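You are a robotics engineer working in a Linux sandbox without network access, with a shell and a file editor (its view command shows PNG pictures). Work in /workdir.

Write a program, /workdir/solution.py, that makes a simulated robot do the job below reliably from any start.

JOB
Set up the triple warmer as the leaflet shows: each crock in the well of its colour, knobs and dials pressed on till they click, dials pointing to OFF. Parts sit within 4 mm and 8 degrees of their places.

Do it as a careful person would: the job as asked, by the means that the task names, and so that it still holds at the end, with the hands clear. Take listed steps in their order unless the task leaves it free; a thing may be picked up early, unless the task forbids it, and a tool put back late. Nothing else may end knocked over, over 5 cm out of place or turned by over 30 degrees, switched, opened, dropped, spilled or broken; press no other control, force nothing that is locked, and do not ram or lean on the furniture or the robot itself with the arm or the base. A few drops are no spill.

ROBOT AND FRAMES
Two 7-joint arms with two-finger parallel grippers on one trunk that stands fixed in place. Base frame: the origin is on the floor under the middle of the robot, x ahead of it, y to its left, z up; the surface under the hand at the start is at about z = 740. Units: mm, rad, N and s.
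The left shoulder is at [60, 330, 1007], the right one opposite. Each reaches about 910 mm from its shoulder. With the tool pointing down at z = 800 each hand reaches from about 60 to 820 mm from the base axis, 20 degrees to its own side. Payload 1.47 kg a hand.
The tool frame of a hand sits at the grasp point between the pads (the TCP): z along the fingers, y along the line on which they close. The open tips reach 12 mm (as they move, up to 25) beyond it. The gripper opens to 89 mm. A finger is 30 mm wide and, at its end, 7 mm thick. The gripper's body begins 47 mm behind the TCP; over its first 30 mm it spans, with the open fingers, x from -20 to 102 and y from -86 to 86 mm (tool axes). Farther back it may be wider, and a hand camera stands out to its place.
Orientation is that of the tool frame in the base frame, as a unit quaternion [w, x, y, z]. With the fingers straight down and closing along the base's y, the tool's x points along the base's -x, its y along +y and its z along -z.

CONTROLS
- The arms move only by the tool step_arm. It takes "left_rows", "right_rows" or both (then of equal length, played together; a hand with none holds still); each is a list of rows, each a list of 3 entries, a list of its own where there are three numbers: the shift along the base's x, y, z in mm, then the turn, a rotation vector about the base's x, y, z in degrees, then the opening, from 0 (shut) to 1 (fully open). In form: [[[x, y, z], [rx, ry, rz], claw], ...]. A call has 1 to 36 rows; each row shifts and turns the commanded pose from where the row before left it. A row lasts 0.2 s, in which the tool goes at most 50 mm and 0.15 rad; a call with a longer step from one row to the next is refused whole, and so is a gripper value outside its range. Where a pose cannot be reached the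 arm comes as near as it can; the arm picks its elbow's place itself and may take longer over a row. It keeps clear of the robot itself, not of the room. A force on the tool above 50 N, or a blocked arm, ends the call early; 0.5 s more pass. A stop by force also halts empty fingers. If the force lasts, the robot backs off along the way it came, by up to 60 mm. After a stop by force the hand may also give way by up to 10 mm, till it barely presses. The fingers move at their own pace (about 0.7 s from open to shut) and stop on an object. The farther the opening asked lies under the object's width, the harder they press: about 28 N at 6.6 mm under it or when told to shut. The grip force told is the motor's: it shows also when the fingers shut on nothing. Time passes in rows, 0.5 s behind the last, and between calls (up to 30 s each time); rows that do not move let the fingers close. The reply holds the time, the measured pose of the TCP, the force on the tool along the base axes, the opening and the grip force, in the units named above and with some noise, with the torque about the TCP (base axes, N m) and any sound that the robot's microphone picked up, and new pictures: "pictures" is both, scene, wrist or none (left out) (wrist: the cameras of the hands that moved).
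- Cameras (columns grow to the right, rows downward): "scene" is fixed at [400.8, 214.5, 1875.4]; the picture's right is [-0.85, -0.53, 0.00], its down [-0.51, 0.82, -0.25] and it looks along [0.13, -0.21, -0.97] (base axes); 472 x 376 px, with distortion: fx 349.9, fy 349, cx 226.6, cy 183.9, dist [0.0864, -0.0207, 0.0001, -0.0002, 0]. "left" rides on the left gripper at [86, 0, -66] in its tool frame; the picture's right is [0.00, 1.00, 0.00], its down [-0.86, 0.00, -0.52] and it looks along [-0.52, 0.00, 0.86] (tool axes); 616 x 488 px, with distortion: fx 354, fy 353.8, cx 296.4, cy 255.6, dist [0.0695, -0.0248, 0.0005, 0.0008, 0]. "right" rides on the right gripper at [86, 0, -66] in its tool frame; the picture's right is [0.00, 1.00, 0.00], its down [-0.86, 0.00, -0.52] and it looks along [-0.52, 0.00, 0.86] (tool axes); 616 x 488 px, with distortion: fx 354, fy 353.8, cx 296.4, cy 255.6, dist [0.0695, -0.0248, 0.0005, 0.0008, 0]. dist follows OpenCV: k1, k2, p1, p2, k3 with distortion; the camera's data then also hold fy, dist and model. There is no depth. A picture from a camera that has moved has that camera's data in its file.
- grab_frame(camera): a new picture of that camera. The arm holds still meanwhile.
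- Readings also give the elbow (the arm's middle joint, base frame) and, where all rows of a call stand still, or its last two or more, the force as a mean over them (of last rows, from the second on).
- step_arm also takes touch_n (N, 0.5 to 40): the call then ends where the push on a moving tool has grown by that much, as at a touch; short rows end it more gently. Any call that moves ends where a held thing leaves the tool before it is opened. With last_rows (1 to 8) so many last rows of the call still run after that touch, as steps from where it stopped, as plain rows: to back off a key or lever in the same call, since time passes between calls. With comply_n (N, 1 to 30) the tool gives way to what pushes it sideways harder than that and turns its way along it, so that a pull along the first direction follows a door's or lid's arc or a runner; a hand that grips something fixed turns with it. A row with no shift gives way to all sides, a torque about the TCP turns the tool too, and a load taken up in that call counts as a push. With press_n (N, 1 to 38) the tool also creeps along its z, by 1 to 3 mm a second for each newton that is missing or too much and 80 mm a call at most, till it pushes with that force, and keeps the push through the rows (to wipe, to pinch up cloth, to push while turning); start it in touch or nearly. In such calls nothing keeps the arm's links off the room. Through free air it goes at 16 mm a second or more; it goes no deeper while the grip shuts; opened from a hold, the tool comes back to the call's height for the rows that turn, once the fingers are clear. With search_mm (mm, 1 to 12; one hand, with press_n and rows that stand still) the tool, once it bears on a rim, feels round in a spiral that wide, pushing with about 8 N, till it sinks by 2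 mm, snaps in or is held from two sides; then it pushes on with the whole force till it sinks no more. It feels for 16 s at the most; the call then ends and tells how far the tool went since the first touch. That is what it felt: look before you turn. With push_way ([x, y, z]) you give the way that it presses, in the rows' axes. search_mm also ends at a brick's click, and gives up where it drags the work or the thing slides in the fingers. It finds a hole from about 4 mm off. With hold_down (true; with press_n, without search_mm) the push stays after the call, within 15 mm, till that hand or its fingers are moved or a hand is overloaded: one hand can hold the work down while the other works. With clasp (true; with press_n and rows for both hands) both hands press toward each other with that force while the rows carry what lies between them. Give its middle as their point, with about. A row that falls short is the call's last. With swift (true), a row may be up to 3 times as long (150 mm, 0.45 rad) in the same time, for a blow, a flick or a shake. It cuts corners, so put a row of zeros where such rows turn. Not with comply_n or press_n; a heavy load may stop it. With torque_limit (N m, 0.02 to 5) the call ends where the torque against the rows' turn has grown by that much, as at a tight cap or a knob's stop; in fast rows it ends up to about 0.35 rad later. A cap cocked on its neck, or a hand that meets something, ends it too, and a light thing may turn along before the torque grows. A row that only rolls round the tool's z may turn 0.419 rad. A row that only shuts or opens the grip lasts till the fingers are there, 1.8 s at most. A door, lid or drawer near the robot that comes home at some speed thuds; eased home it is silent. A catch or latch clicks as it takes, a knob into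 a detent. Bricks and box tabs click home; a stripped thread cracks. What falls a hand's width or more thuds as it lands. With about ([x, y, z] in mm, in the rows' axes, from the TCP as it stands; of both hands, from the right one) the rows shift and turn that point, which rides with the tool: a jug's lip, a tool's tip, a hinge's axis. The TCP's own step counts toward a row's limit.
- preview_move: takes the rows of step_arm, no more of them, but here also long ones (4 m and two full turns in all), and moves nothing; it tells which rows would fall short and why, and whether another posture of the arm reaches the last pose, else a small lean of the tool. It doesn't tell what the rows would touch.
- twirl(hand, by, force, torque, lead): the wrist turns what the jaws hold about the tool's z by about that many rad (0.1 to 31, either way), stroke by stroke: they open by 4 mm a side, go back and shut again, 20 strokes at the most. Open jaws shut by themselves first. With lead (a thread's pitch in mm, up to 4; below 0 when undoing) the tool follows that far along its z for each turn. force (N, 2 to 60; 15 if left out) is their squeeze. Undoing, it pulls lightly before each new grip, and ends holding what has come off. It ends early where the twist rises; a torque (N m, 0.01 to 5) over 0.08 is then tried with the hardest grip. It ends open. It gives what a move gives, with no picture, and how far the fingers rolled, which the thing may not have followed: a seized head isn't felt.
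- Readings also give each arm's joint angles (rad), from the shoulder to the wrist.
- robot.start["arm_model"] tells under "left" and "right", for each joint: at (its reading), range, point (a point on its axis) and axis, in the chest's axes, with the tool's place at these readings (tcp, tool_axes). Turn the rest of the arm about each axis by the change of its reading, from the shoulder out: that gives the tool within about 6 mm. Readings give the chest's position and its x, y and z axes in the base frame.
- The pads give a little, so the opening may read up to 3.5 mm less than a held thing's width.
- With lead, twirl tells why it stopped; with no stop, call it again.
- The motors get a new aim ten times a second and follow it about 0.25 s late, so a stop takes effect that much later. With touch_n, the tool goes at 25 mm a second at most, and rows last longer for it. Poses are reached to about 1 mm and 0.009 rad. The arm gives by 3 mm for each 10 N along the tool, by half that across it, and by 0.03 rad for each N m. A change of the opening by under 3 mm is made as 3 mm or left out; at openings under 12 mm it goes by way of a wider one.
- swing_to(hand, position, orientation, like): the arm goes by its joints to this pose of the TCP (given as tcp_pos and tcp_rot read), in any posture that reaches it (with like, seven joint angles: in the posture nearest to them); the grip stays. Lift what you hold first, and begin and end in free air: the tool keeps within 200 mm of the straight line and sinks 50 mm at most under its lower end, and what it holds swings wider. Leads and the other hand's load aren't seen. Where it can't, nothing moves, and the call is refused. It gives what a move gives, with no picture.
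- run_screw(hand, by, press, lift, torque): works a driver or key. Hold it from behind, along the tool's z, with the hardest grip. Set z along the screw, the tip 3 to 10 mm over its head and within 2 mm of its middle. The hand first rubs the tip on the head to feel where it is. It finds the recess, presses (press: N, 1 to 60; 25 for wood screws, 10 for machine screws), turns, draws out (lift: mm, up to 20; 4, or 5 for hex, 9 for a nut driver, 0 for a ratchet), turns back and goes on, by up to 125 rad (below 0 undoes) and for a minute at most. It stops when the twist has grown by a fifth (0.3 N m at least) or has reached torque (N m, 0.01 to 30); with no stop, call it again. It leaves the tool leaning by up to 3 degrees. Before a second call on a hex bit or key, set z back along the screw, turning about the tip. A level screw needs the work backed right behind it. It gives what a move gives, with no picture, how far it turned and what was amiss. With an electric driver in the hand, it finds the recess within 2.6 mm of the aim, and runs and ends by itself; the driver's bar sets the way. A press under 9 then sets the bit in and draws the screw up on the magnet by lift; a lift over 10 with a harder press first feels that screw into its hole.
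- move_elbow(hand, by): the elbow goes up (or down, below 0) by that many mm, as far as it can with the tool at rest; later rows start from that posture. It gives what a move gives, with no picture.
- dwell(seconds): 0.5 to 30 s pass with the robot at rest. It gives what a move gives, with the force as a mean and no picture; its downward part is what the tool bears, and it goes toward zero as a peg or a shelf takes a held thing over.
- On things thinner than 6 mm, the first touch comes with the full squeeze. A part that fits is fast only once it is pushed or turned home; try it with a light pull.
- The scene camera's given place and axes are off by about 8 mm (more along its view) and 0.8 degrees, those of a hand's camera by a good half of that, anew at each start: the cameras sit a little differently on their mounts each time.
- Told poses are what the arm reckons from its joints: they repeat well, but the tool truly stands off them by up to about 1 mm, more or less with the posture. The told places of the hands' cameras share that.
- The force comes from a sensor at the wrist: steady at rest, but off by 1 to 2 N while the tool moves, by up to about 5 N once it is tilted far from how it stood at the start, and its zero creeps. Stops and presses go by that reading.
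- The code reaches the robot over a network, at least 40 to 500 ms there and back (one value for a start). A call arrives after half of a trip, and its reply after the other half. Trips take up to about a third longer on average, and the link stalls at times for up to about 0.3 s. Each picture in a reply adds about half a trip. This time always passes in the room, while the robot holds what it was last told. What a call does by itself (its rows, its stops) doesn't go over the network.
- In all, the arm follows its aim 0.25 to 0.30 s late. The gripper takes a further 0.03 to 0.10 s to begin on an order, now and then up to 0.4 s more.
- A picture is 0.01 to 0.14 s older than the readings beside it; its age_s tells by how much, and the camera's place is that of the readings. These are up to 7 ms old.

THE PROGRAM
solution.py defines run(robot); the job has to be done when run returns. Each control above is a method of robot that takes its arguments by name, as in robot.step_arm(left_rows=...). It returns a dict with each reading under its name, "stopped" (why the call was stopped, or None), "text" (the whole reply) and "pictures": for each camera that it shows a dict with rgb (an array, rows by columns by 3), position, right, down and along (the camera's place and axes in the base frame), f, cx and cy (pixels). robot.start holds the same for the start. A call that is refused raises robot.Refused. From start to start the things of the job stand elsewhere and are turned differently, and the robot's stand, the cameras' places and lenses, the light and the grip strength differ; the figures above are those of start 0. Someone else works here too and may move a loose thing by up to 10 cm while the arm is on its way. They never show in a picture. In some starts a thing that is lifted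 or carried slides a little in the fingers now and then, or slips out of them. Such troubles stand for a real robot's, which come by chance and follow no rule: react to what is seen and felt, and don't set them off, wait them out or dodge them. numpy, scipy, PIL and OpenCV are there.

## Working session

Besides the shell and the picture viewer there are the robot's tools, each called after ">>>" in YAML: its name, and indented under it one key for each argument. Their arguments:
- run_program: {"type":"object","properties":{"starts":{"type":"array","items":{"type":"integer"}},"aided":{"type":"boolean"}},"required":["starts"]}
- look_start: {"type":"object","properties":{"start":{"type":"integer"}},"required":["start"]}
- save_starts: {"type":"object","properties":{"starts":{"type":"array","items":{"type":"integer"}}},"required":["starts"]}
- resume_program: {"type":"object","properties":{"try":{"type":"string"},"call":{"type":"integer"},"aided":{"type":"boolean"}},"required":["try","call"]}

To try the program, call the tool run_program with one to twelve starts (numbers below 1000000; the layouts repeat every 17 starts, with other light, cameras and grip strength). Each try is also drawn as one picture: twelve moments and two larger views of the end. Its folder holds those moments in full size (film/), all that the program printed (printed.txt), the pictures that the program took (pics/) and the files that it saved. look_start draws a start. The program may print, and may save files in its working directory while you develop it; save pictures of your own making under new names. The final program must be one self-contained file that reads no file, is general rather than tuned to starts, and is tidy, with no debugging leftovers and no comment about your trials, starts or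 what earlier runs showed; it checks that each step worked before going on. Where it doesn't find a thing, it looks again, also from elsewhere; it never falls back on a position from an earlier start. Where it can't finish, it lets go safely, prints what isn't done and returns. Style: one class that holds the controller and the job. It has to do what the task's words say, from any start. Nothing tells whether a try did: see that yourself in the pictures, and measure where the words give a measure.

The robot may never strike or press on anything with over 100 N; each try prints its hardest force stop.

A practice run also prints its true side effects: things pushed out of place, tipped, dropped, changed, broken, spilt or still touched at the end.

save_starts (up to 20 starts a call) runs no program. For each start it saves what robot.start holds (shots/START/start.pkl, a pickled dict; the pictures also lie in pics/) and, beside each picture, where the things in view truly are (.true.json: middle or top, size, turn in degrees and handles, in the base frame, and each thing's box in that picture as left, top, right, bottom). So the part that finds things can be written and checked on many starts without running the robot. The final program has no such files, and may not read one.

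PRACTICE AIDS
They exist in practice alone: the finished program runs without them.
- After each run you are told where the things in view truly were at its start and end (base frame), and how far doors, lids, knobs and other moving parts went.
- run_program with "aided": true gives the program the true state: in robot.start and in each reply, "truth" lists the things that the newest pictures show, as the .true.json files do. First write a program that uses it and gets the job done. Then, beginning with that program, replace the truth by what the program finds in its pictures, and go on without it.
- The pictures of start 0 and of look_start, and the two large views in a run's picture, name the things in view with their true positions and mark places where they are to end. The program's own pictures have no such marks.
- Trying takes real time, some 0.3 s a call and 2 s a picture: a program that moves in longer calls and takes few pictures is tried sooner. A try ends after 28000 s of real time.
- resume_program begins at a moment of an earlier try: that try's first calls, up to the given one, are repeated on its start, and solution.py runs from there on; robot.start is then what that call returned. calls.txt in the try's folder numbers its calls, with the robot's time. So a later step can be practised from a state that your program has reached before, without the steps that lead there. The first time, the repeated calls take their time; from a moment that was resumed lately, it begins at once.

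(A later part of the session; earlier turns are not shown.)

>>> run_program:
  starts: [137,138,139,140,141,142,143,144,145,146,147,148]

```text
start 137: the program ran to its end; ended at 819 s after 510 calls; force stops 0; side effects: none; picture: runs/040_start137/film.png
truly, at the start (base frame, mm): triple warmer middle [505.0, -8.0, 780.0], turned -90.0 degrees; small red crock middle [454.0, 270.0, 787.0], turned -91.0 degrees; small lid middle [395.0, -455.0, 763.0], turned -44.0 degrees; lid rest middle [335.0, 117.0, 792.0], turned -90.0 degrees; small cream crock middle [601.0, 409.0, 787.0], turned -170.0 degrees; small lid middle [491.0, -277.0, 764.0], turned -85.0 degrees; lid rest middle [335.0, 32.0, 792.0], turned -90.0 degrees; small green crock middle [317.0, 351.0, 787.0], turned 26.0 degrees; small lid middle [606.0, -387.0, 764.0], turned -113.0 degrees; lid rest middle [335.0, -53.0, 792.0], turned -90.0 degrees; spoon cup middle [368.0, -132.0, 781.0], turned 38.0 degrees; lid knob middle [378.0, -298.0, 763.0], turned 71.0 degrees; grey dial middle [310.0, 240.0, 759.0], turned -62.0 degrees; lid knob middle [555.0, -482.0, 753.0], turned 146.0 degrees; grey dial middle [381.0, 472.0, 749.0], turned 144.0 degrees; lid knob middle [380.0, -246.0, 763.0], turned -40.0 degrees
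truly, at the end (base frame, mm): triple warmer middle [505.0, -8.0, 780.0], turned -90.0 degrees; small red crock middle [519.0, 112.0, 799.0], turned -39.0 degrees; small lid middle [519.0, -127.0, 844.0], turned -16.0 degrees; lid rest middle [586.0, 113.0, 830.0], turned -90.0 degrees; small cream crock middle [518.0, -8.0, 799.0], turned -87.0 degrees; small lid middle [519.0, 111.0, 844.0], turned -164.0 degrees; lid rest middle [586.0, -8.0, 830.0], turned -90.0 degrees; small green crock middle [518.0, -128.0, 799.0], turned 142.0 degrees; small lid middle [517.0, -8.0, 844.0], turned 52.0 degrees; lid rest middle [587.0, -127.0, 830.0], turned -90.0 degrees; spoon cup middle [443.0, -68.0, 814.0], turned 176.0 degrees; lid knob middle [517.0, -8.0, 858.0], turned -1.0 degrees; grey dial middle [436.0, -128.0, 817.0], turned -90.0 degrees; lid knob middle [519.0, -127.0, 858.0], turned -92.0 degrees; grey dial middle [436.0, 112.0, 817.0], turned -89.0 degrees; grey dial middle [436.0, -8.0, 817.0], turned -89.0 degrees
The warmer is set up.

start 138: the program ran to its end; ended at 917 s after 584 calls; force stops 0; side effects: none; picture: runs/040_start138/film.png
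truly, at the start (base frame, mm): triple warmer middle [605.0, -58.0, 780.0], turned -90.0 degrees; small red crock middle [405.0, 210.0, 787.0], turned -66.0 degrees; small lid middle [383.0, -455.0, 764.0], turned 147.0 degrees; lid rest middle [435.0, 67.0, 792.0], turned -90.0 degrees; small cream crock middle [747.0, 342.0, 783.0], turned 12.0 degrees; small lid middle [534.0, -316.0, 764.0], turned 84.0 degrees; lid rest middle [435.0, -18.0, 792.0], turned -90.0 degrees; small green crock middle [428.0, 431.0, 783.0], turned 10.0 degrees; small lid middle [627.0, -545.0, 760.0], turned 123.0 degrees; lid rest middle [435.0, -103.0, 792.0], turned -90.0 degrees; spoon cup middle [422.0, -283.0, 766.0], turned -180.0 degrees; lid knob middle [391.0, -301.0, 763.0], turned 91.0 degrees; grey dial middle [500.0, 341.0, 759.0], turned -104.0 degrees; lid knob middle [752.0, -436.0, 753.0], turned -101.0 degrees; grey dial middle [678.0, 433.0, 756.0], turned 51.0 degrees; lid knob middle [701.0, -353.0, 763.0], turned 176.0 degrees
truly, at the end (base frame, mm): triple warmer middle [605.0, -58.0, 780.0], turned -90.0 degrees; small red crock middle [617.0, 62.0, 799.0], turned 35.0 degrees; small lid middle [616.0, -59.0, 844.0], turned 97.0 degrees; lid rest middle [684.0, 63.0, 831.0], turned -90.0 degrees; small cream crock middle [617.0, -59.0, 799.0], turned -32.0 degrees; small lid middle [616.0, 61.0, 844.0], turned -148.0 degrees; lid rest middle [684.0, -57.0, 831.0], turned -90.0 degrees; small green crock middle [618.0, -178.0, 799.0], turned -119.0 degrees; small lid middle [617.0, -178.0, 844.0], turned 38.0 degrees; lid rest middle [687.0, -177.0, 830.0], turned -90.0 degrees; spoon cup middle [543.0, -118.0, 814.0], turned 148.0 degrees; lid knob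 middle [616.0, -59.0, 858.0], turned -148.0 degrees; grey dial middle [536.0, -58.0, 817.0], turned -91.0 degrees; lid knob middle [617.0, -178.0, 858.0], turned -133.0 degrees; grey dial middle [536.0, 62.0, 817.0], turned -90.0 degrees; lid knob middle [616.0, 61.0, 858.0], turned -79.0 degrees
The warmer is set up.

start 139: the program ran to its end; ended at 1284 s after 798 calls; force stops 0; side effects: none; picture: runs/040_start139/film.png
truly, at the start (base frame, mm): triple warmer middle [503.0, -109.0, 780.0], turned -90.0 degrees; small red crock middle [314.0, 148.0, 787.0], turned -137.0 degrees; small lid middle [314.0, -456.0, 764.0], turned -178.0 degrees; lid rest middle [311.0, 9.0, 792.0], turned -88.0 degrees; small cream crock middle [588.0, 233.0, 787.0], turned 94.0 degrees; small lid middle [457.0, -387.0, 764.0], turned -90.0 degrees; lid rest middle [315.0, -76.0, 792.0], turned -88.0 degrees; small green crock middle [348.0, 375.0, 783.0], turned 14.0 degrees; small lid middle [650.0, -469.0, 760.0], turned 77.0 degrees; lid rest middle [319.0, -161.0, 792.0], turned -88.0 degrees; spoon cup middle [267.0, -344.0, 771.0], turned -92.0 degrees; lid knob middle [266.0, -549.0, 753.0], turned 166.0 degrees; grey dial middle [523.0, 373.0, 749.0], turned -42.0 degrees; lid knob middle [447.0, -612.0, 753.0], turned -95.0 degrees; grey dial middle [596.0, 370.0, 749.0], turned -28.0 degrees; lid knob middle [545.0, -516.0, 763.0], turned -23.0 degrees
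truly, at the end (base frame, mm): triple warmer middle [503.0, -109.0, 780.0], turned -90.0 degrees; small red crock middle [515.0, 10.0, 799.0], turned -154.0 degrees; small lid middle [517.0, -229.0, 844.0], turned -37.0 degrees; lid rest middle [584.0, 12.0, 830.0], turned -90.0 degrees; small cream crock middle [517.0, -108.0, 799.0], turned -123.0 degrees; small lid middle [514.0, 9.0, 844.0], turned 54.0 degrees; lid rest middle [585.0, -109.0, 830.0], turned -90.0 degrees; small green crock middle [516.0, -229.0, 799.0], turned -144.0 degrees; small lid middle [516.0, -110.0, 844.0], turned 168.0 degrees; lid rest middle [583.0, -229.0, 831.0], turned -90.0 degrees; spoon cup middle [441.0, -168.0, 814.0], turned 0.0 degrees; lid knob middle [517.0, -229.0, 858.0], turned 107.0 degrees; grey dial middle [434.0, -109.0, 817.0], turned -90.0 degrees; lid knob middle [516.0, -110.0, 858.0], turned -89.0 degrees; grey dial middle [596.0, 370.0, 749.0], turned -28.0 degrees; lid knob middle [514.0, 9.0, 858.0], turned 29.0 degrees
Setback: the rest slipped out of the fingers
Setback: the dial isn't where it was
Setback: the dial isn't where it was
Setback: the dial isn't where it was
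Setback: the dial isn't where it was
Setback: the dial isn't where it was
Setback: the dial isn't where it was
Setback: the dial isn't where it was
Setback: the dial isn't where it was
Setback: the dial isn't where it was
Setback: the crock isn't where it was
Not done: red dial

start 140: the program ran to its end; ended at 1061 s after 531 calls; force stops 0; side effects: none; picture: runs/040_start140/film.png
truly, at the start (base frame, mm): triple warmer middle [655.0, 92.0, 780.0], turned -90.0 degrees; small red crock middle [605.0, 377.0, 787.0], turned -90.0 degrees; small lid middle [545.0, -368.0, 764.0], turned -85.0 degrees; lid rest middle [468.0, 214.0, 792.0], turned -89.0 degrees; small cream crock middle [786.0, 477.0, 785.0], turned -28.0 degrees; small lid middle [615.0, -175.0, 764.0], turned -160.0 degrees; lid rest middle [469.0, 129.0, 792.0], turned -89.0 degrees; small green crock middle [501.0, 571.0, 783.0], turned 27.0 degrees; small lid middle [745.0, -285.0, 764.0], turned -3.0 degrees; lid rest middle [470.0, 44.0, 792.0], turned -89.0 degrees; spoon cup middle [454.0, -268.0, 781.0], turned -115.0 degrees; lid knob middle [474.0, -159.0, 763.0], turned 142.0 degrees; grey dial middle [650.0, 572.0, 749.0], turned 4.0 degrees; lid knob middle [420.0, -379.0, 753.0], turned 156.0 degrees; grey dial middle [758.0, 350.0, 759.0], turned 143.0 degrees; lid knob middle [789.0, -24.0, 753.0], turned 2.0 degrees
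truly, at the end (base frame, mm): triple warmer middle [655.0, 92.0, 780.0], turned -90.0 degrees; small red crock middle [666.0, 212.0, 799.0], turned -87.0 degrees; small lid middle [667.0, -28.0, 844.0], turned -146.0 degrees; lid rest middle [737.0, 213.0, 830.0], turned -90.0 degrees; small cream crock middle [668.0, 92.0, 799.0], turned 10.0 degrees; small lid middle [665.0, 212.0, 844.0], turned -52.0 degrees; lid rest middle [734.0, 92.0, 831.0], turned -90.0 degrees; small green crock middle [668.0, -28.0, 799.0], turned -79.0 degrees; small lid middle [667.0, 92.0, 844.0], turned -23.0 degrees; lid rest middle [736.0, -28.0, 830.0], turned -90.0 degrees; spoon cup middle [594.0, 31.0, 814.0], turned 143.0 degrees; lid knob middle [665.0, 212.0, 858.0], turned -39.0 degrees; grey dial middle [586.0, 212.0, 817.0], turned -91.0 degrees; lid knob middle [667.0, -28.0, 858.0], turned 67.0 degrees; grey dial middle [586.0, 92.0, 817.0], turned -91.0 degrees; lid knob middle [667.0, 92.0, 858.0], turned -147.0 degrees
The warmer is set up.

start 141: the program ran to its end; ended at 1038 s after 615 calls; force stops 0; side effects: none; picture: runs/040_start141/film.png
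truly, at the start (base frame, mm): triple warmer middle [605.0, 92.0, 780.0], turned -90.0 degrees; small red crock middle [609.0, 372.0, 787.0], turned 159.0 degrees; small lid middle [425.0, -317.0, 764.0], turned 169.0 degrees; lid rest middle [420.0, 217.0, 792.0], turned -90.0 degrees; small cream crock middle [642.0, 598.0, 783.0], turned 162.0 degrees; small lid middle [588.0, -240.0, 764.0], turned 80.0 degrees; lid rest middle [420.0, 132.0, 792.0], turned -90.0 degrees; small green crock middle [455.0, 557.0, 787.0], turned 74.0 degrees; small lid middle [682.0, -366.0, 762.0], turned 89.0 degrees; lid rest middle [420.0, 47.0, 792.0], turned -90.0 degrees; spoon cup middle [386.0, -22.0, 781.0], turned -14.0 degrees; lid knob middle [596.0, -397.0, 753.0], turned -61.0 degrees; grey dial middle [401.0, 380.0, 759.0], turned 117.0 degrees; lid knob middle [450.0, -98.0, 755.0], turned -138.0 degrees; grey dial middle [718.0, 328.0, 755.0], turned 171.0 degrees; lid knob middle [682.0, -203.0, 763.0], turned -87.0 degrees
truly, at the end (base frame, mm): triple warmer middle [605.0, 92.0, 780.0], turned -90.0 degrees; small red crock middle [618.0, 212.0, 799.0], turned 145.0 degrees; small lid middle [618.0, 91.0, 844.0], turned 117.0 degrees; lid rest middle [687.0, 211.0, 830.0], turned -90.0 degrees; small cream crock middle [619.0, 92.0, 799.0], turned 74.0 degrees; small lid middle [616.0, 212.0, 844.0], turned 55.0 degrees; lid rest middle [686.0, 93.0, 830.0], turned -90.0 degrees; small green crock middle [619.0, -27.0, 799.0], turned -101.0 degrees; small lid middle [618.0, -27.0, 844.0], turned 159.0 degrees; lid rest middle [684.0, -28.0, 831.0], turned -90.0 degrees; spoon cup middle [542.0, 31.0, 814.0], turned 120.0 degrees; lid knob middle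 [618.0, -27.0, 858.0], turned 36.0 degrees; grey dial middle [536.0, 92.0, 817.0], turned -89.0 degrees; lid knob middle [616.0, 212.0, 858.0], turned 78.0 degrees; grey dial middle [536.0, -28.0, 817.0], turned -89.0 degrees; lid knob middle [618.0, 91.0, 858.0], turned 21.0 degrees
Setback: the fingers didn't close on the lid as they should
Setback: the lid isn't where it was
The warmer is set up.

start 142: the program ran to its end; ended at 968 s after 596 calls; force stops 0; side effects: none; picture: runs/040_start142/film.png
truly, at the start (base frame, mm): triple warmer middle [664.0, -4.0, 780.0], turned -94.0 degrees; small red crock middle [774.0, 309.0, 784.0], turned 100.0 degrees; small lid middle [530.0, -512.0, 754.0], turned -29.0 degrees; lid rest middle [491.0, 114.0, 792.0], turned -91.0 degrees; small cream crock middle [702.0, 507.0, 783.0], turned -23.0 degrees; small lid middle [493.0, -297.0, 764.0], turned 24.0 degrees; lid rest middle [490.0, 29.0, 792.0], turned -91.0 degrees; small green crock middle [480.0, 404.0, 787.0], turned -90.0 degrees; small lid middle [760.0, -447.0, 763.0], turned 13.0 degrees; lid rest middle [489.0, -56.0, 792.0], turned -91.0 degrees; spoon cup middle [397.0, -204.0, 756.0], turned -35.0 degrees; lid knob middle [784.0, -327.0, 753.0], turned 60.0 degrees; grey dial middle [449.0, 233.0, 757.0], turned -149.0 degrees; lid knob middle [666.0, -296.0, 763.0], turned 92.0 degrees; lid knob middle [752.0, -257.0, 763.0], turned -82.0 degrees; grey dial middle [597.0, 434.0, 759.0], turned -56.0 degrees
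truly, at the end (base frame, mm): triple warmer middle [664.0, -4.0, 780.0], turned -94.0 degrees; small red crock middle [683.0, 115.0, 799.0], turned 138.0 degrees; small lid middle [667.0, -126.0, 844.0], turned 67.0 degrees; lid rest middle [753.0, 111.0, 830.0], turned -93.0 degrees; small cream crock middle [677.0, -4.0, 799.0], turned -106.0 degrees; small lid middle [682.0, 116.0, 844.0], turned 145.0 degrees; lid rest middle [743.0, -9.0, 831.0], turned -94.0 degrees; small green crock middle [668.0, -125.0, 799.0], turned 128.0 degrees; small lid middle [676.0, -4.0, 844.0], turned 13.0 degrees; lid rest middle [737.0, -128.0, 830.0], turned -94.0 degrees; spoon cup middle [598.0, -59.0, 814.0], turned 48.0 degrees; lid knob middle [667.0, -126.0, 858.0], turned 95.0 degrees; grey dial middle [587.0, -119.0, 817.0], turned -94.0 degrees; lid knob middle [676.0, -4.0, 858.0], turned -163.0 degrees; grey dial middle [603.0, 121.0, 817.0], turned -94.0 degrees; lid knob middle [682.0, 116.0, 858.0], turned -106.0 degrees
Setback: the crock isn't where it was
The warmer is set up.

start 143: the program ran to its end; ended at 1731 s after 826 calls; force stops 0; side effects: none; picture: runs/040_start143/film.png
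truly, at the start (base frame, mm): triple warmer middle [608.0, -103.0, 780.0], turned -90.0 degrees; small red crock middle [555.0, 177.0, 787.0], turned -90.0 degrees; small lid middle [432.0, -531.0, 764.0], turned -72.0 degrees; lid rest middle [435.0, 17.0, 792.0], turned -90.0 degrees; small cream crock middle [699.0, 282.0, 787.0], turned 134.0 degrees; small lid middle [503.0, -380.0, 764.0], turned -86.0 degrees; lid rest middle [435.0, -68.0, 792.0], turned -90.0 degrees; small green crock middle [447.0, 376.0, 783.0], turned 114.0 degrees; small lid middle [621.0, -382.0, 764.0], turned -99.0 degrees; lid rest middle [435.0, -153.0, 792.0], turned -90.0 degrees; spoon cup middle [538.0, -523.0, 781.0], turned -43.0 degrees; lid knob middle [574.0, -636.0, 753.0], turned 141.0 degrees; grey dial middle [557.0, 380.0, 749.0], turned -3.0 degrees; lid knob middle [366.0, -331.0, 753.0], turned 57.0 degrees; grey dial middle [566.0, 330.0, 759.0], turned -111.0 degrees; lid knob middle [642.0, -595.0, 753.0], turned -17.0 degrees
truly, at the end (base frame, mm): triple warmer middle [608.0, -103.0, 780.0], turned -90.0 degrees; small red crock middle [621.0, 15.0, 799.0], turned 40.0 degrees; small lid middle [622.0, -223.0, 844.0], turned -65.0 degrees; lid rest middle [690.0, 15.0, 830.0], turned -90.0 degrees; small cream crock middle [621.0, -103.0, 799.0], turned 104.0 degrees; small lid middle [621.0, -104.0, 844.0], turned 179.0 degrees; lid rest middle [689.0, -104.0, 830.0], turned -90.0 degrees; small green crock middle [621.0, -223.0, 799.0], turned -1.0 degrees; small lid middle [620.0, 15.0, 844.0], turned 27.0 degrees; lid rest middle [686.0, -224.0, 831.0], turned -91.0 degrees; spoon cup middle [545.0, -162.0, 814.0], turned 60.0 degrees; lid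 knob middle [621.0, -104.0, 858.0], turned 174.0 degrees; grey dial middle [540.0, 17.0, 817.0], turned -90.0 degrees; lid knob middle [620.0, 15.0, 858.0], turned -33.0 degrees; grey dial middle [539.0, -103.0, 817.0], turned -91.0 degrees; lid knob middle [720.0, 27.0, 754.0], turned -173.0 degrees
Setback: the dial has moved
Setback: the dial isn't where it was
Setback: the knob slipped out of the fingers
Setback: there is no way to take the knob
Setback: there is no way to take the knob
Setback: there is no way to take the knob
Setback: there is no way to take the knob
Setback: there is no way to take the knob
Setback: there is no way to take the knob
Setback: there is no way to take the knob
Setback: there is no way to take the knob
Setback: there is no way to take the knob
Setback: there is no way to take the knob
Setback: there is no way to take the knob
Setback: there is no way to take the knob
Setback: there is no way to take the knob
Setback: there is no way to take the knob
Setback: there is no way to take the knob
Setback: there is no way to take the knob
Not done: green knob

start 144: the program ran to its end; ended at 839 s after 529 calls; force stops 0; side effects: none; picture: runs/040_start144/film.png
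truly, at the start (base frame, mm): triple warmer middle [625.0, 96.0, 780.0], turned -84.0 degrees; small red crock middle [565.0, 380.0, 787.0], turned -91.0 degrees; small lid middle [526.0, -362.0, 763.0], turned -60.0 degrees; lid rest middle [438.0, 208.0, 792.0], turned -90.0 degrees; small cream crock middle [695.0, 499.0, 787.0], turned -100.0 degrees; small lid middle [470.0, -186.0, 764.0], turned -142.0 degrees; lid rest middle [438.0, 123.0, 792.0], turned -90.0 degrees; small green crock middle [412.0, 477.0, 787.0], turned -125.0 degrees; small lid middle [726.0, -332.0, 762.0], turned -145.0 degrees; lid rest middle [438.0, 38.0, 792.0], turned -90.0 degrees; spoon cup middle [376.0, 110.0, 771.0], turned 125.0 degrees; lid knob middle [734.0, -191.0, 753.0], turned 29.0 degrees; grey dial middle [574.0, 477.0, 759.0], turned 96.0 degrees; lid knob middle [367.0, -129.0, 753.0], turned 165.0 degrees; grey dial middle [386.0, 307.0, 749.0], turned -138.0 degrees; lid knob middle [621.0, -389.0, 753.0], turned 105.0 degrees
truly, at the end (base frame, mm): triple warmer middle [625.0, 96.0, 780.0], turned -84.0 degrees; small red crock middle [624.0, 218.0, 799.0], turned -5.0 degrees; small lid middle [650.0, -22.0, 844.0], turned 76.0 degrees; lid rest middle [693.0, 224.0, 830.0], turned -84.0 degrees; small cream crock middle [636.0, 98.0, 799.0], turned -85.0 degrees; small lid middle [623.0, 218.0, 844.0], turned 143.0 degrees; lid rest middle [706.0, 105.0, 830.0], turned -84.0 degrees; small green crock middle [651.0, -22.0, 799.0], turned 13.0 degrees; small lid middle [635.0, 98.0, 844.0], turned -98.0 degrees; lid rest middle [719.0, -14.0, 830.0], turned -84.0 degrees; spoon cup middle [571.0, 29.0, 814.0], turned -131.0 degrees; lid knob middle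 [623.0, 218.0, 858.0], turned 130.0 degrees; grey dial middle [556.0, 89.0, 817.0], turned -83.0 degrees; lid knob middle [635.0, 98.0, 858.0], turned -147.0 degrees; grey dial middle [570.0, -31.0, 817.0], turned -83.0 degrees; lid knob middle [650.0, -22.0, 858.0], turned -130.0 degrees
Setback: the crock isn't where it was
The warmer is set up.

start 145: the program ran to its end; ended at 1106 s after 566 calls; force stops 0; side effects: none; picture: runs/040_start145/film.png
truly, at the start (base frame, mm): triple warmer middle [605.0, -90.0, 780.0], turned -89.0 degrees; small red crock middle [555.0, 177.0, 787.0], turned -90.0 degrees; small lid middle [416.0, -559.0, 763.0], turned -62.0 degrees; lid rest middle [435.0, 17.0, 792.0], turned -90.0 degrees; small cream crock middle [692.0, 310.0, 787.0], turned 60.0 degrees; small lid middle [578.0, -383.0, 764.0], turned -161.0 degrees; lid rest middle [435.0, -68.0, 792.0], turned -90.0 degrees; small green crock middle [407.0, 324.0, 787.0], turned 68.0 degrees; small lid middle [611.0, -612.0, 754.0], turned 116.0 degrees; lid rest middle [435.0, -153.0, 792.0], turned -90.0 degrees; spoon cup middle [398.0, -315.0, 771.0], turned 39.0 degrees; lid knob middle [408.0, -380.0, 763.0], turned 28.0 degrees; grey dial middle [374.0, 173.0, 754.0], turned 59.0 degrees; lid knob middle [488.0, -408.0, 763.0], turned -159.0 degrees; grey dial middle [568.0, 323.0, 759.0], turned -3.0 degrees; lid knob middle [741.0, -334.0, 753.0], turned 63.0 degrees
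truly, at the end (base frame, mm): triple warmer middle [605.0, -90.0, 780.0], turned -89.0 degrees; small red crock middle [615.0, 31.0, 799.0], turned 33.0 degrees; small lid middle [616.0, -92.0, 844.0], turned 51.0 degrees; lid rest middle [683.0, 32.0, 830.0], turned -88.0 degrees; small cream crock middle [617.0, -91.0, 799.0], turned 21.0 degrees; small lid middle [614.0, 30.0, 844.0], turned -33.0 degrees; lid rest middle [686.0, -88.0, 830.0], turned -89.0 degrees; small green crock middle [621.0, -210.0, 799.0], turned -73.0 degrees; small lid middle [621.0, -210.0, 844.0], turned 32.0 degrees; lid rest middle [687.0, -208.0, 831.0], turned -88.0 degrees; spoon cup middle [544.0, -151.0, 814.0], turned 93.0 degrees; lid knob middle [621.0, -210.0, 858.0], turned 144.0 degrees; grey dial middle [536.0, -92.0, 817.0], turned -89.0 degrees; lid knob middle [616.0, -92.0, 858.0], turned 151.0 degrees; grey dial middle [533.0, 28.0, 817.0], turned -90.0 degrees; lid knob middle [614.0, 30.0, 858.0], turned 114.0 degrees
Setback: the crock slipped out of the fingers
The warmer is set up.

start 146: the program ran to its end; ended at 1077 s after 574 calls; force stops 0; side effects: none; picture: runs/040_start146/film.png
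truly, at the start (base frame, mm): triple warmer middle [619.0, 45.0, 780.0], turned -88.0 degrees; small red crock middle [535.0, 319.0, 787.0], turned -89.0 degrees; small lid middle [405.0, -287.0, 764.0], turned 140.0 degrees; lid rest middle [435.0, 167.0, 792.0], turned -90.0 degrees; small cream crock middle [663.0, 503.0, 785.0], turned 32.0 degrees; small lid middle [555.0, -242.0, 764.0], turned -90.0 degrees; lid rest middle [435.0, 82.0, 792.0], turned -90.0 degrees; small green crock middle [382.0, 355.0, 787.0], turned -142.0 degrees; small lid middle [760.0, -337.0, 759.0], turned -43.0 degrees; lid rest middle [435.0, -3.0, 792.0], turned -90.0 degrees; spoon cup middle [459.0, -184.0, 767.0], turned -178.0 degrees; lid knob middle [651.0, -380.0, 763.0], turned 150.0 degrees; grey dial middle [446.0, 244.0, 756.0], turned -164.0 degrees; lid knob middle [596.0, -422.0, 753.0], turned -79.0 degrees; grey dial middle [639.0, 336.0, 759.0], turned -166.0 degrees; lid knob middle [706.0, -215.0, 763.0], turned 30.0 degrees
truly, at the end (base frame, mm): triple warmer middle [619.0, 45.0, 780.0], turned -88.0 degrees; small red crock middle [628.0, 166.0, 799.0], turned -2.0 degrees; small lid middle [634.0, -75.0, 844.0], turned -85.0 degrees; lid rest middle [697.0, 168.0, 830.0], turned -89.0 degrees; small cream crock middle [632.0, 46.0, 799.0], turned -47.0 degrees; small lid middle [626.0, 166.0, 844.0], turned 19.0 degrees; lid rest middle [700.0, 48.0, 830.0], turned -89.0 degrees; small green crock middle [635.0, -75.0, 799.0], turned 11.0 degrees; small lid middle [631.0, 46.0, 844.0], turned -55.0 degrees; lid rest middle [704.0, -72.0, 830.0], turned -88.0 degrees; spoon cup middle [558.0, -16.0, 814.0], turned 147.0 degrees; lid knob middle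 [631.0, 46.0, 858.0], turned -96.0 degrees; grey dial middle [553.0, -77.0, 817.0], turned -88.0 degrees; lid knob middle [634.0, -75.0, 858.0], turned -74.0 degrees; grey dial middle [550.0, 43.0, 817.0], turned -89.0 degrees; lid knob middle [626.0, 166.0, 858.0], turned -19.0 degrees
Setback: the fingers didn't close on the lid as they should
Setback: the lid isn't where it was
The warmer is set up.

start 147: the program ran to its end; ended at 930 s after 547 calls; force stops 0; side effects: none; picture: runs/040_start147/film.png
truly, at the start (base frame, mm): triple warmer middle [605.0, 42.0, 780.0], turned -90.0 degrees; small red crock middle [395.0, 469.0, 787.0], turned 124.0 degrees; small lid middle [450.0, -438.0, 760.0], turned 73.0 degrees; lid rest middle [435.0, 167.0, 792.0], turned -90.0 degrees; small cream crock middle [654.0, 471.0, 787.0], turned 9.0 degrees; small lid middle [582.0, -251.0, 764.0], turned 116.0 degrees; lid rest middle [435.0, 82.0, 792.0], turned -90.0 degrees; small green crock middle [385.0, 306.0, 787.0], turned -151.0 degrees; small lid middle [655.0, -412.0, 763.0], turned 126.0 degrees; lid rest middle [435.0, -3.0, 792.0], turned -90.0 degrees; spoon cup middle [363.0, 28.0, 771.0], turned 24.0 degrees; lid knob middle [540.0, -341.0, 763.0], turned -103.0 degrees; grey dial middle [541.0, 530.0, 749.0], turned 62.0 degrees; lid knob middle [366.0, -163.0, 754.0], turned -50.0 degrees; grey dial middle [738.0, 199.0, 749.0], turned -25.0 degrees; lid knob middle [746.0, -308.0, 753.0], turned 134.0 degrees
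truly, at the end (base frame, mm): triple warmer middle [605.0, 42.0, 780.0], turned -90.0 degrees; small red crock middle [618.0, 163.0, 799.0], turned -175.0 degrees; small lid middle [618.0, -78.0, 844.0], turned -31.0 degrees; lid rest middle [686.0, 162.0, 830.0], turned -90.0 degrees; small cream crock middle [618.0, 43.0, 799.0], turned -74.0 degrees; small lid middle [616.0, 163.0, 844.0], turned -127.0 degrees; lid rest middle [686.0, 43.0, 830.0], turned -91.0 degrees; small green crock middle [619.0, -78.0, 799.0], turned 6.0 degrees; small lid middle [617.0, 42.0, 844.0], turned -100.0 degrees; lid rest middle [687.0, -77.0, 830.0], turned -90.0 degrees; spoon cup middle [543.0, -18.0, 814.0], turned 16.0 degrees; lid knob middle [618.0, -78.0, 858.0], turned 62.0 degrees; grey dial middle [536.0, 162.0, 817.0], turned -90.0 degrees; lid knob middle [616.0, 163.0, 858.0], turned 8.0 degrees; grey dial middle [536.0, -78.0, 817.0], turned -91.0 degrees; lid knob middle [617.0, 42.0, 858.0], turned -179.0 degrees
The warmer is set up.

start 148: the program ran to its end; ended at 858 s after 575 calls; force stops 0; side effects: none; picture: runs/040_start148/film.png
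truly, at the start (base frame, mm): triple warmer middle [705.0, 42.0, 780.0], turned -90.0 degrees; small red crock middle [636.0, 318.0, 787.0], turned -88.0 degrees; small lid middle [528.0, -387.0, 764.0], turned -93.0 degrees; lid rest middle [525.0, 145.0, 792.0], turned -93.0 degrees; small cream crock middle [824.0, 346.0, 784.0], turned -75.0 degrees; small lid middle [639.0, -251.0, 764.0], turned -93.0 degrees; lid rest middle [521.0, 60.0, 792.0], turned -93.0 degrees; small green crock middle [484.0, 416.0, 787.0], turned 28.0 degrees; small lid middle [760.0, -407.0, 764.0], turned 72.0 degrees; lid rest middle [517.0, -25.0, 792.0], turned -93.0 degrees; spoon cup middle [617.0, -399.0, 781.0], turned 129.0 degrees; lid knob middle [746.0, -306.0, 763.0], turned 34.0 degrees; grey dial middle [629.0, 517.0, 749.0], turned 23.0 degrees; lid knob middle [860.0, -215.0, 753.0], turned -137.0 degrees; grey dial middle [492.0, 313.0, 759.0], turned -149.0 degrees; lid knob middle [753.0, -193.0, 763.0], turned -16.0 degrees
truly, at the end (base frame, mm): triple warmer middle [705.0, 42.0, 780.0], turned -90.0 degrees; small red crock middle [718.0, 162.0, 799.0], turned -37.0 degrees; small lid middle [716.0, -80.0, 844.0], turned 14.0 degrees; lid rest middle [786.0, 163.0, 830.0], turned -90.0 degrees; small cream crock middle [719.0, 42.0, 799.0], turned -71.0 degrees; small lid middle [718.0, 162.0, 844.0], turned -27.0 degrees; lid rest middle [786.0, 43.0, 830.0], turned 90.0 degrees; small green crock middle [717.0, -79.0, 799.0], turned 88.0 degrees; small lid middle [720.0, 41.0, 844.0], turned 146.0 degrees; lid rest middle [784.0, -78.0, 831.0], turned -90.0 degrees; spoon cup middle [643.0, -18.0, 814.0], turned -145.0 degrees; lid knob middle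 [716.0, -80.0, 858.0], turned 66.0 degrees; grey dial middle [636.0, 162.0, 817.0], turned -91.0 degrees; lid knob middle [720.0, 41.0, 858.0], turned -61.0 degrees; grey dial middle [636.0, 42.0, 817.0], turned -90.0 degrees; lid knob middle [718.0, 162.0, 858.0], turned -49.0 degrees
The warmer is set up.
```

```bash
cd /workdir && ls && wc -l src/*.py && python dev/an.py 040 200 | head -150; grep leant runs/040*/log.txt | head -20
```

```text
build.sh
dev
log.txt
pics
runs
s
shots
solution.py
src
start0
v
   248 src/a_geometry.py
   228 src/b_vision.py
    73 src/c_models.py
   301 src/d_parts.py
   118 src/e_scene.py
   168 src/f_plan.py
   999 src/g_job.py
  2135 total
040_start137 #106 cream-rest:2taps; cpu58
040_start138 #145 relay(dial t35 c1.7); #234 relay(dial t31 c3.4); #458 cream-knob:3taps; #502 green-knob:2taps; #544 relay(cup t90 c2.5); REFUSED; cpu76
040_start139 #68 green-rest:2taps; !pick_up the rest slipped out of the fingers; #116 comb(rest); #249 comb(dial); #272 comb(dial); #295 comb(dial); #318 comb(dial); #341 comb(dial); #365 comb(dial); #387 comb(dia
040_start140 #65 relay(knob t0 c3.5); #85 green-rest:2taps; #138 red-rest:2taps; #296 cream-crock:cost4.5; cpu55
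040_start141 #153 relay(dial t25 c1.8); !pick_up the fingers didn't close on the lid as they should; #398 comb(lid); #458 relay(knob t99 c2.1); #480 relay(knob t95 c2.9); cpu86
040_start142 #109 red-rest:2taps; #142 relay(dial t38 c1.4); #234 relay(dial t0 cNone); #250 comb(crock); #263 red-dial:cost7.5; #344 red-crock:2taps; #552 relay(cup t91 c5.2); REFUSED; REFUSED; cpu95
040_start143 #135 relay(dial t35 c1.5); !confirm the dial has moved; !pick_up the dial has moved; #206 comb(dial); #429 red-knob:5taps; THUD#489; #499 comb(knob); #511 comb(knob); #526 comb(knob); #537 comb(knob);
040_start144 #297 comb(crock); #435 cream-knob:2taps; cpu62
040_start145 #175 relay(dial t20 c0.8); !pick_up the crock slipped out of the fingers; #279 comb(crock); #468 cream-knob:5taps; cpu71
040_start146 #142 relay(dial t31 c1.3); !pick_up the fingers didn't close on the lid as they should; #378 comb(lid); #536 relay(cup t88 c2.4); cpu75
040_start147 #67 relay(dial t0 c1.1); #411 relay(knob t76 c2.3); cpu60
040_start148 REFUSED; #95 cream-rest:4taps; #293 cream-crock:cost4.7; #293 cream-crock:9taps; STOP#510; cpu58
```

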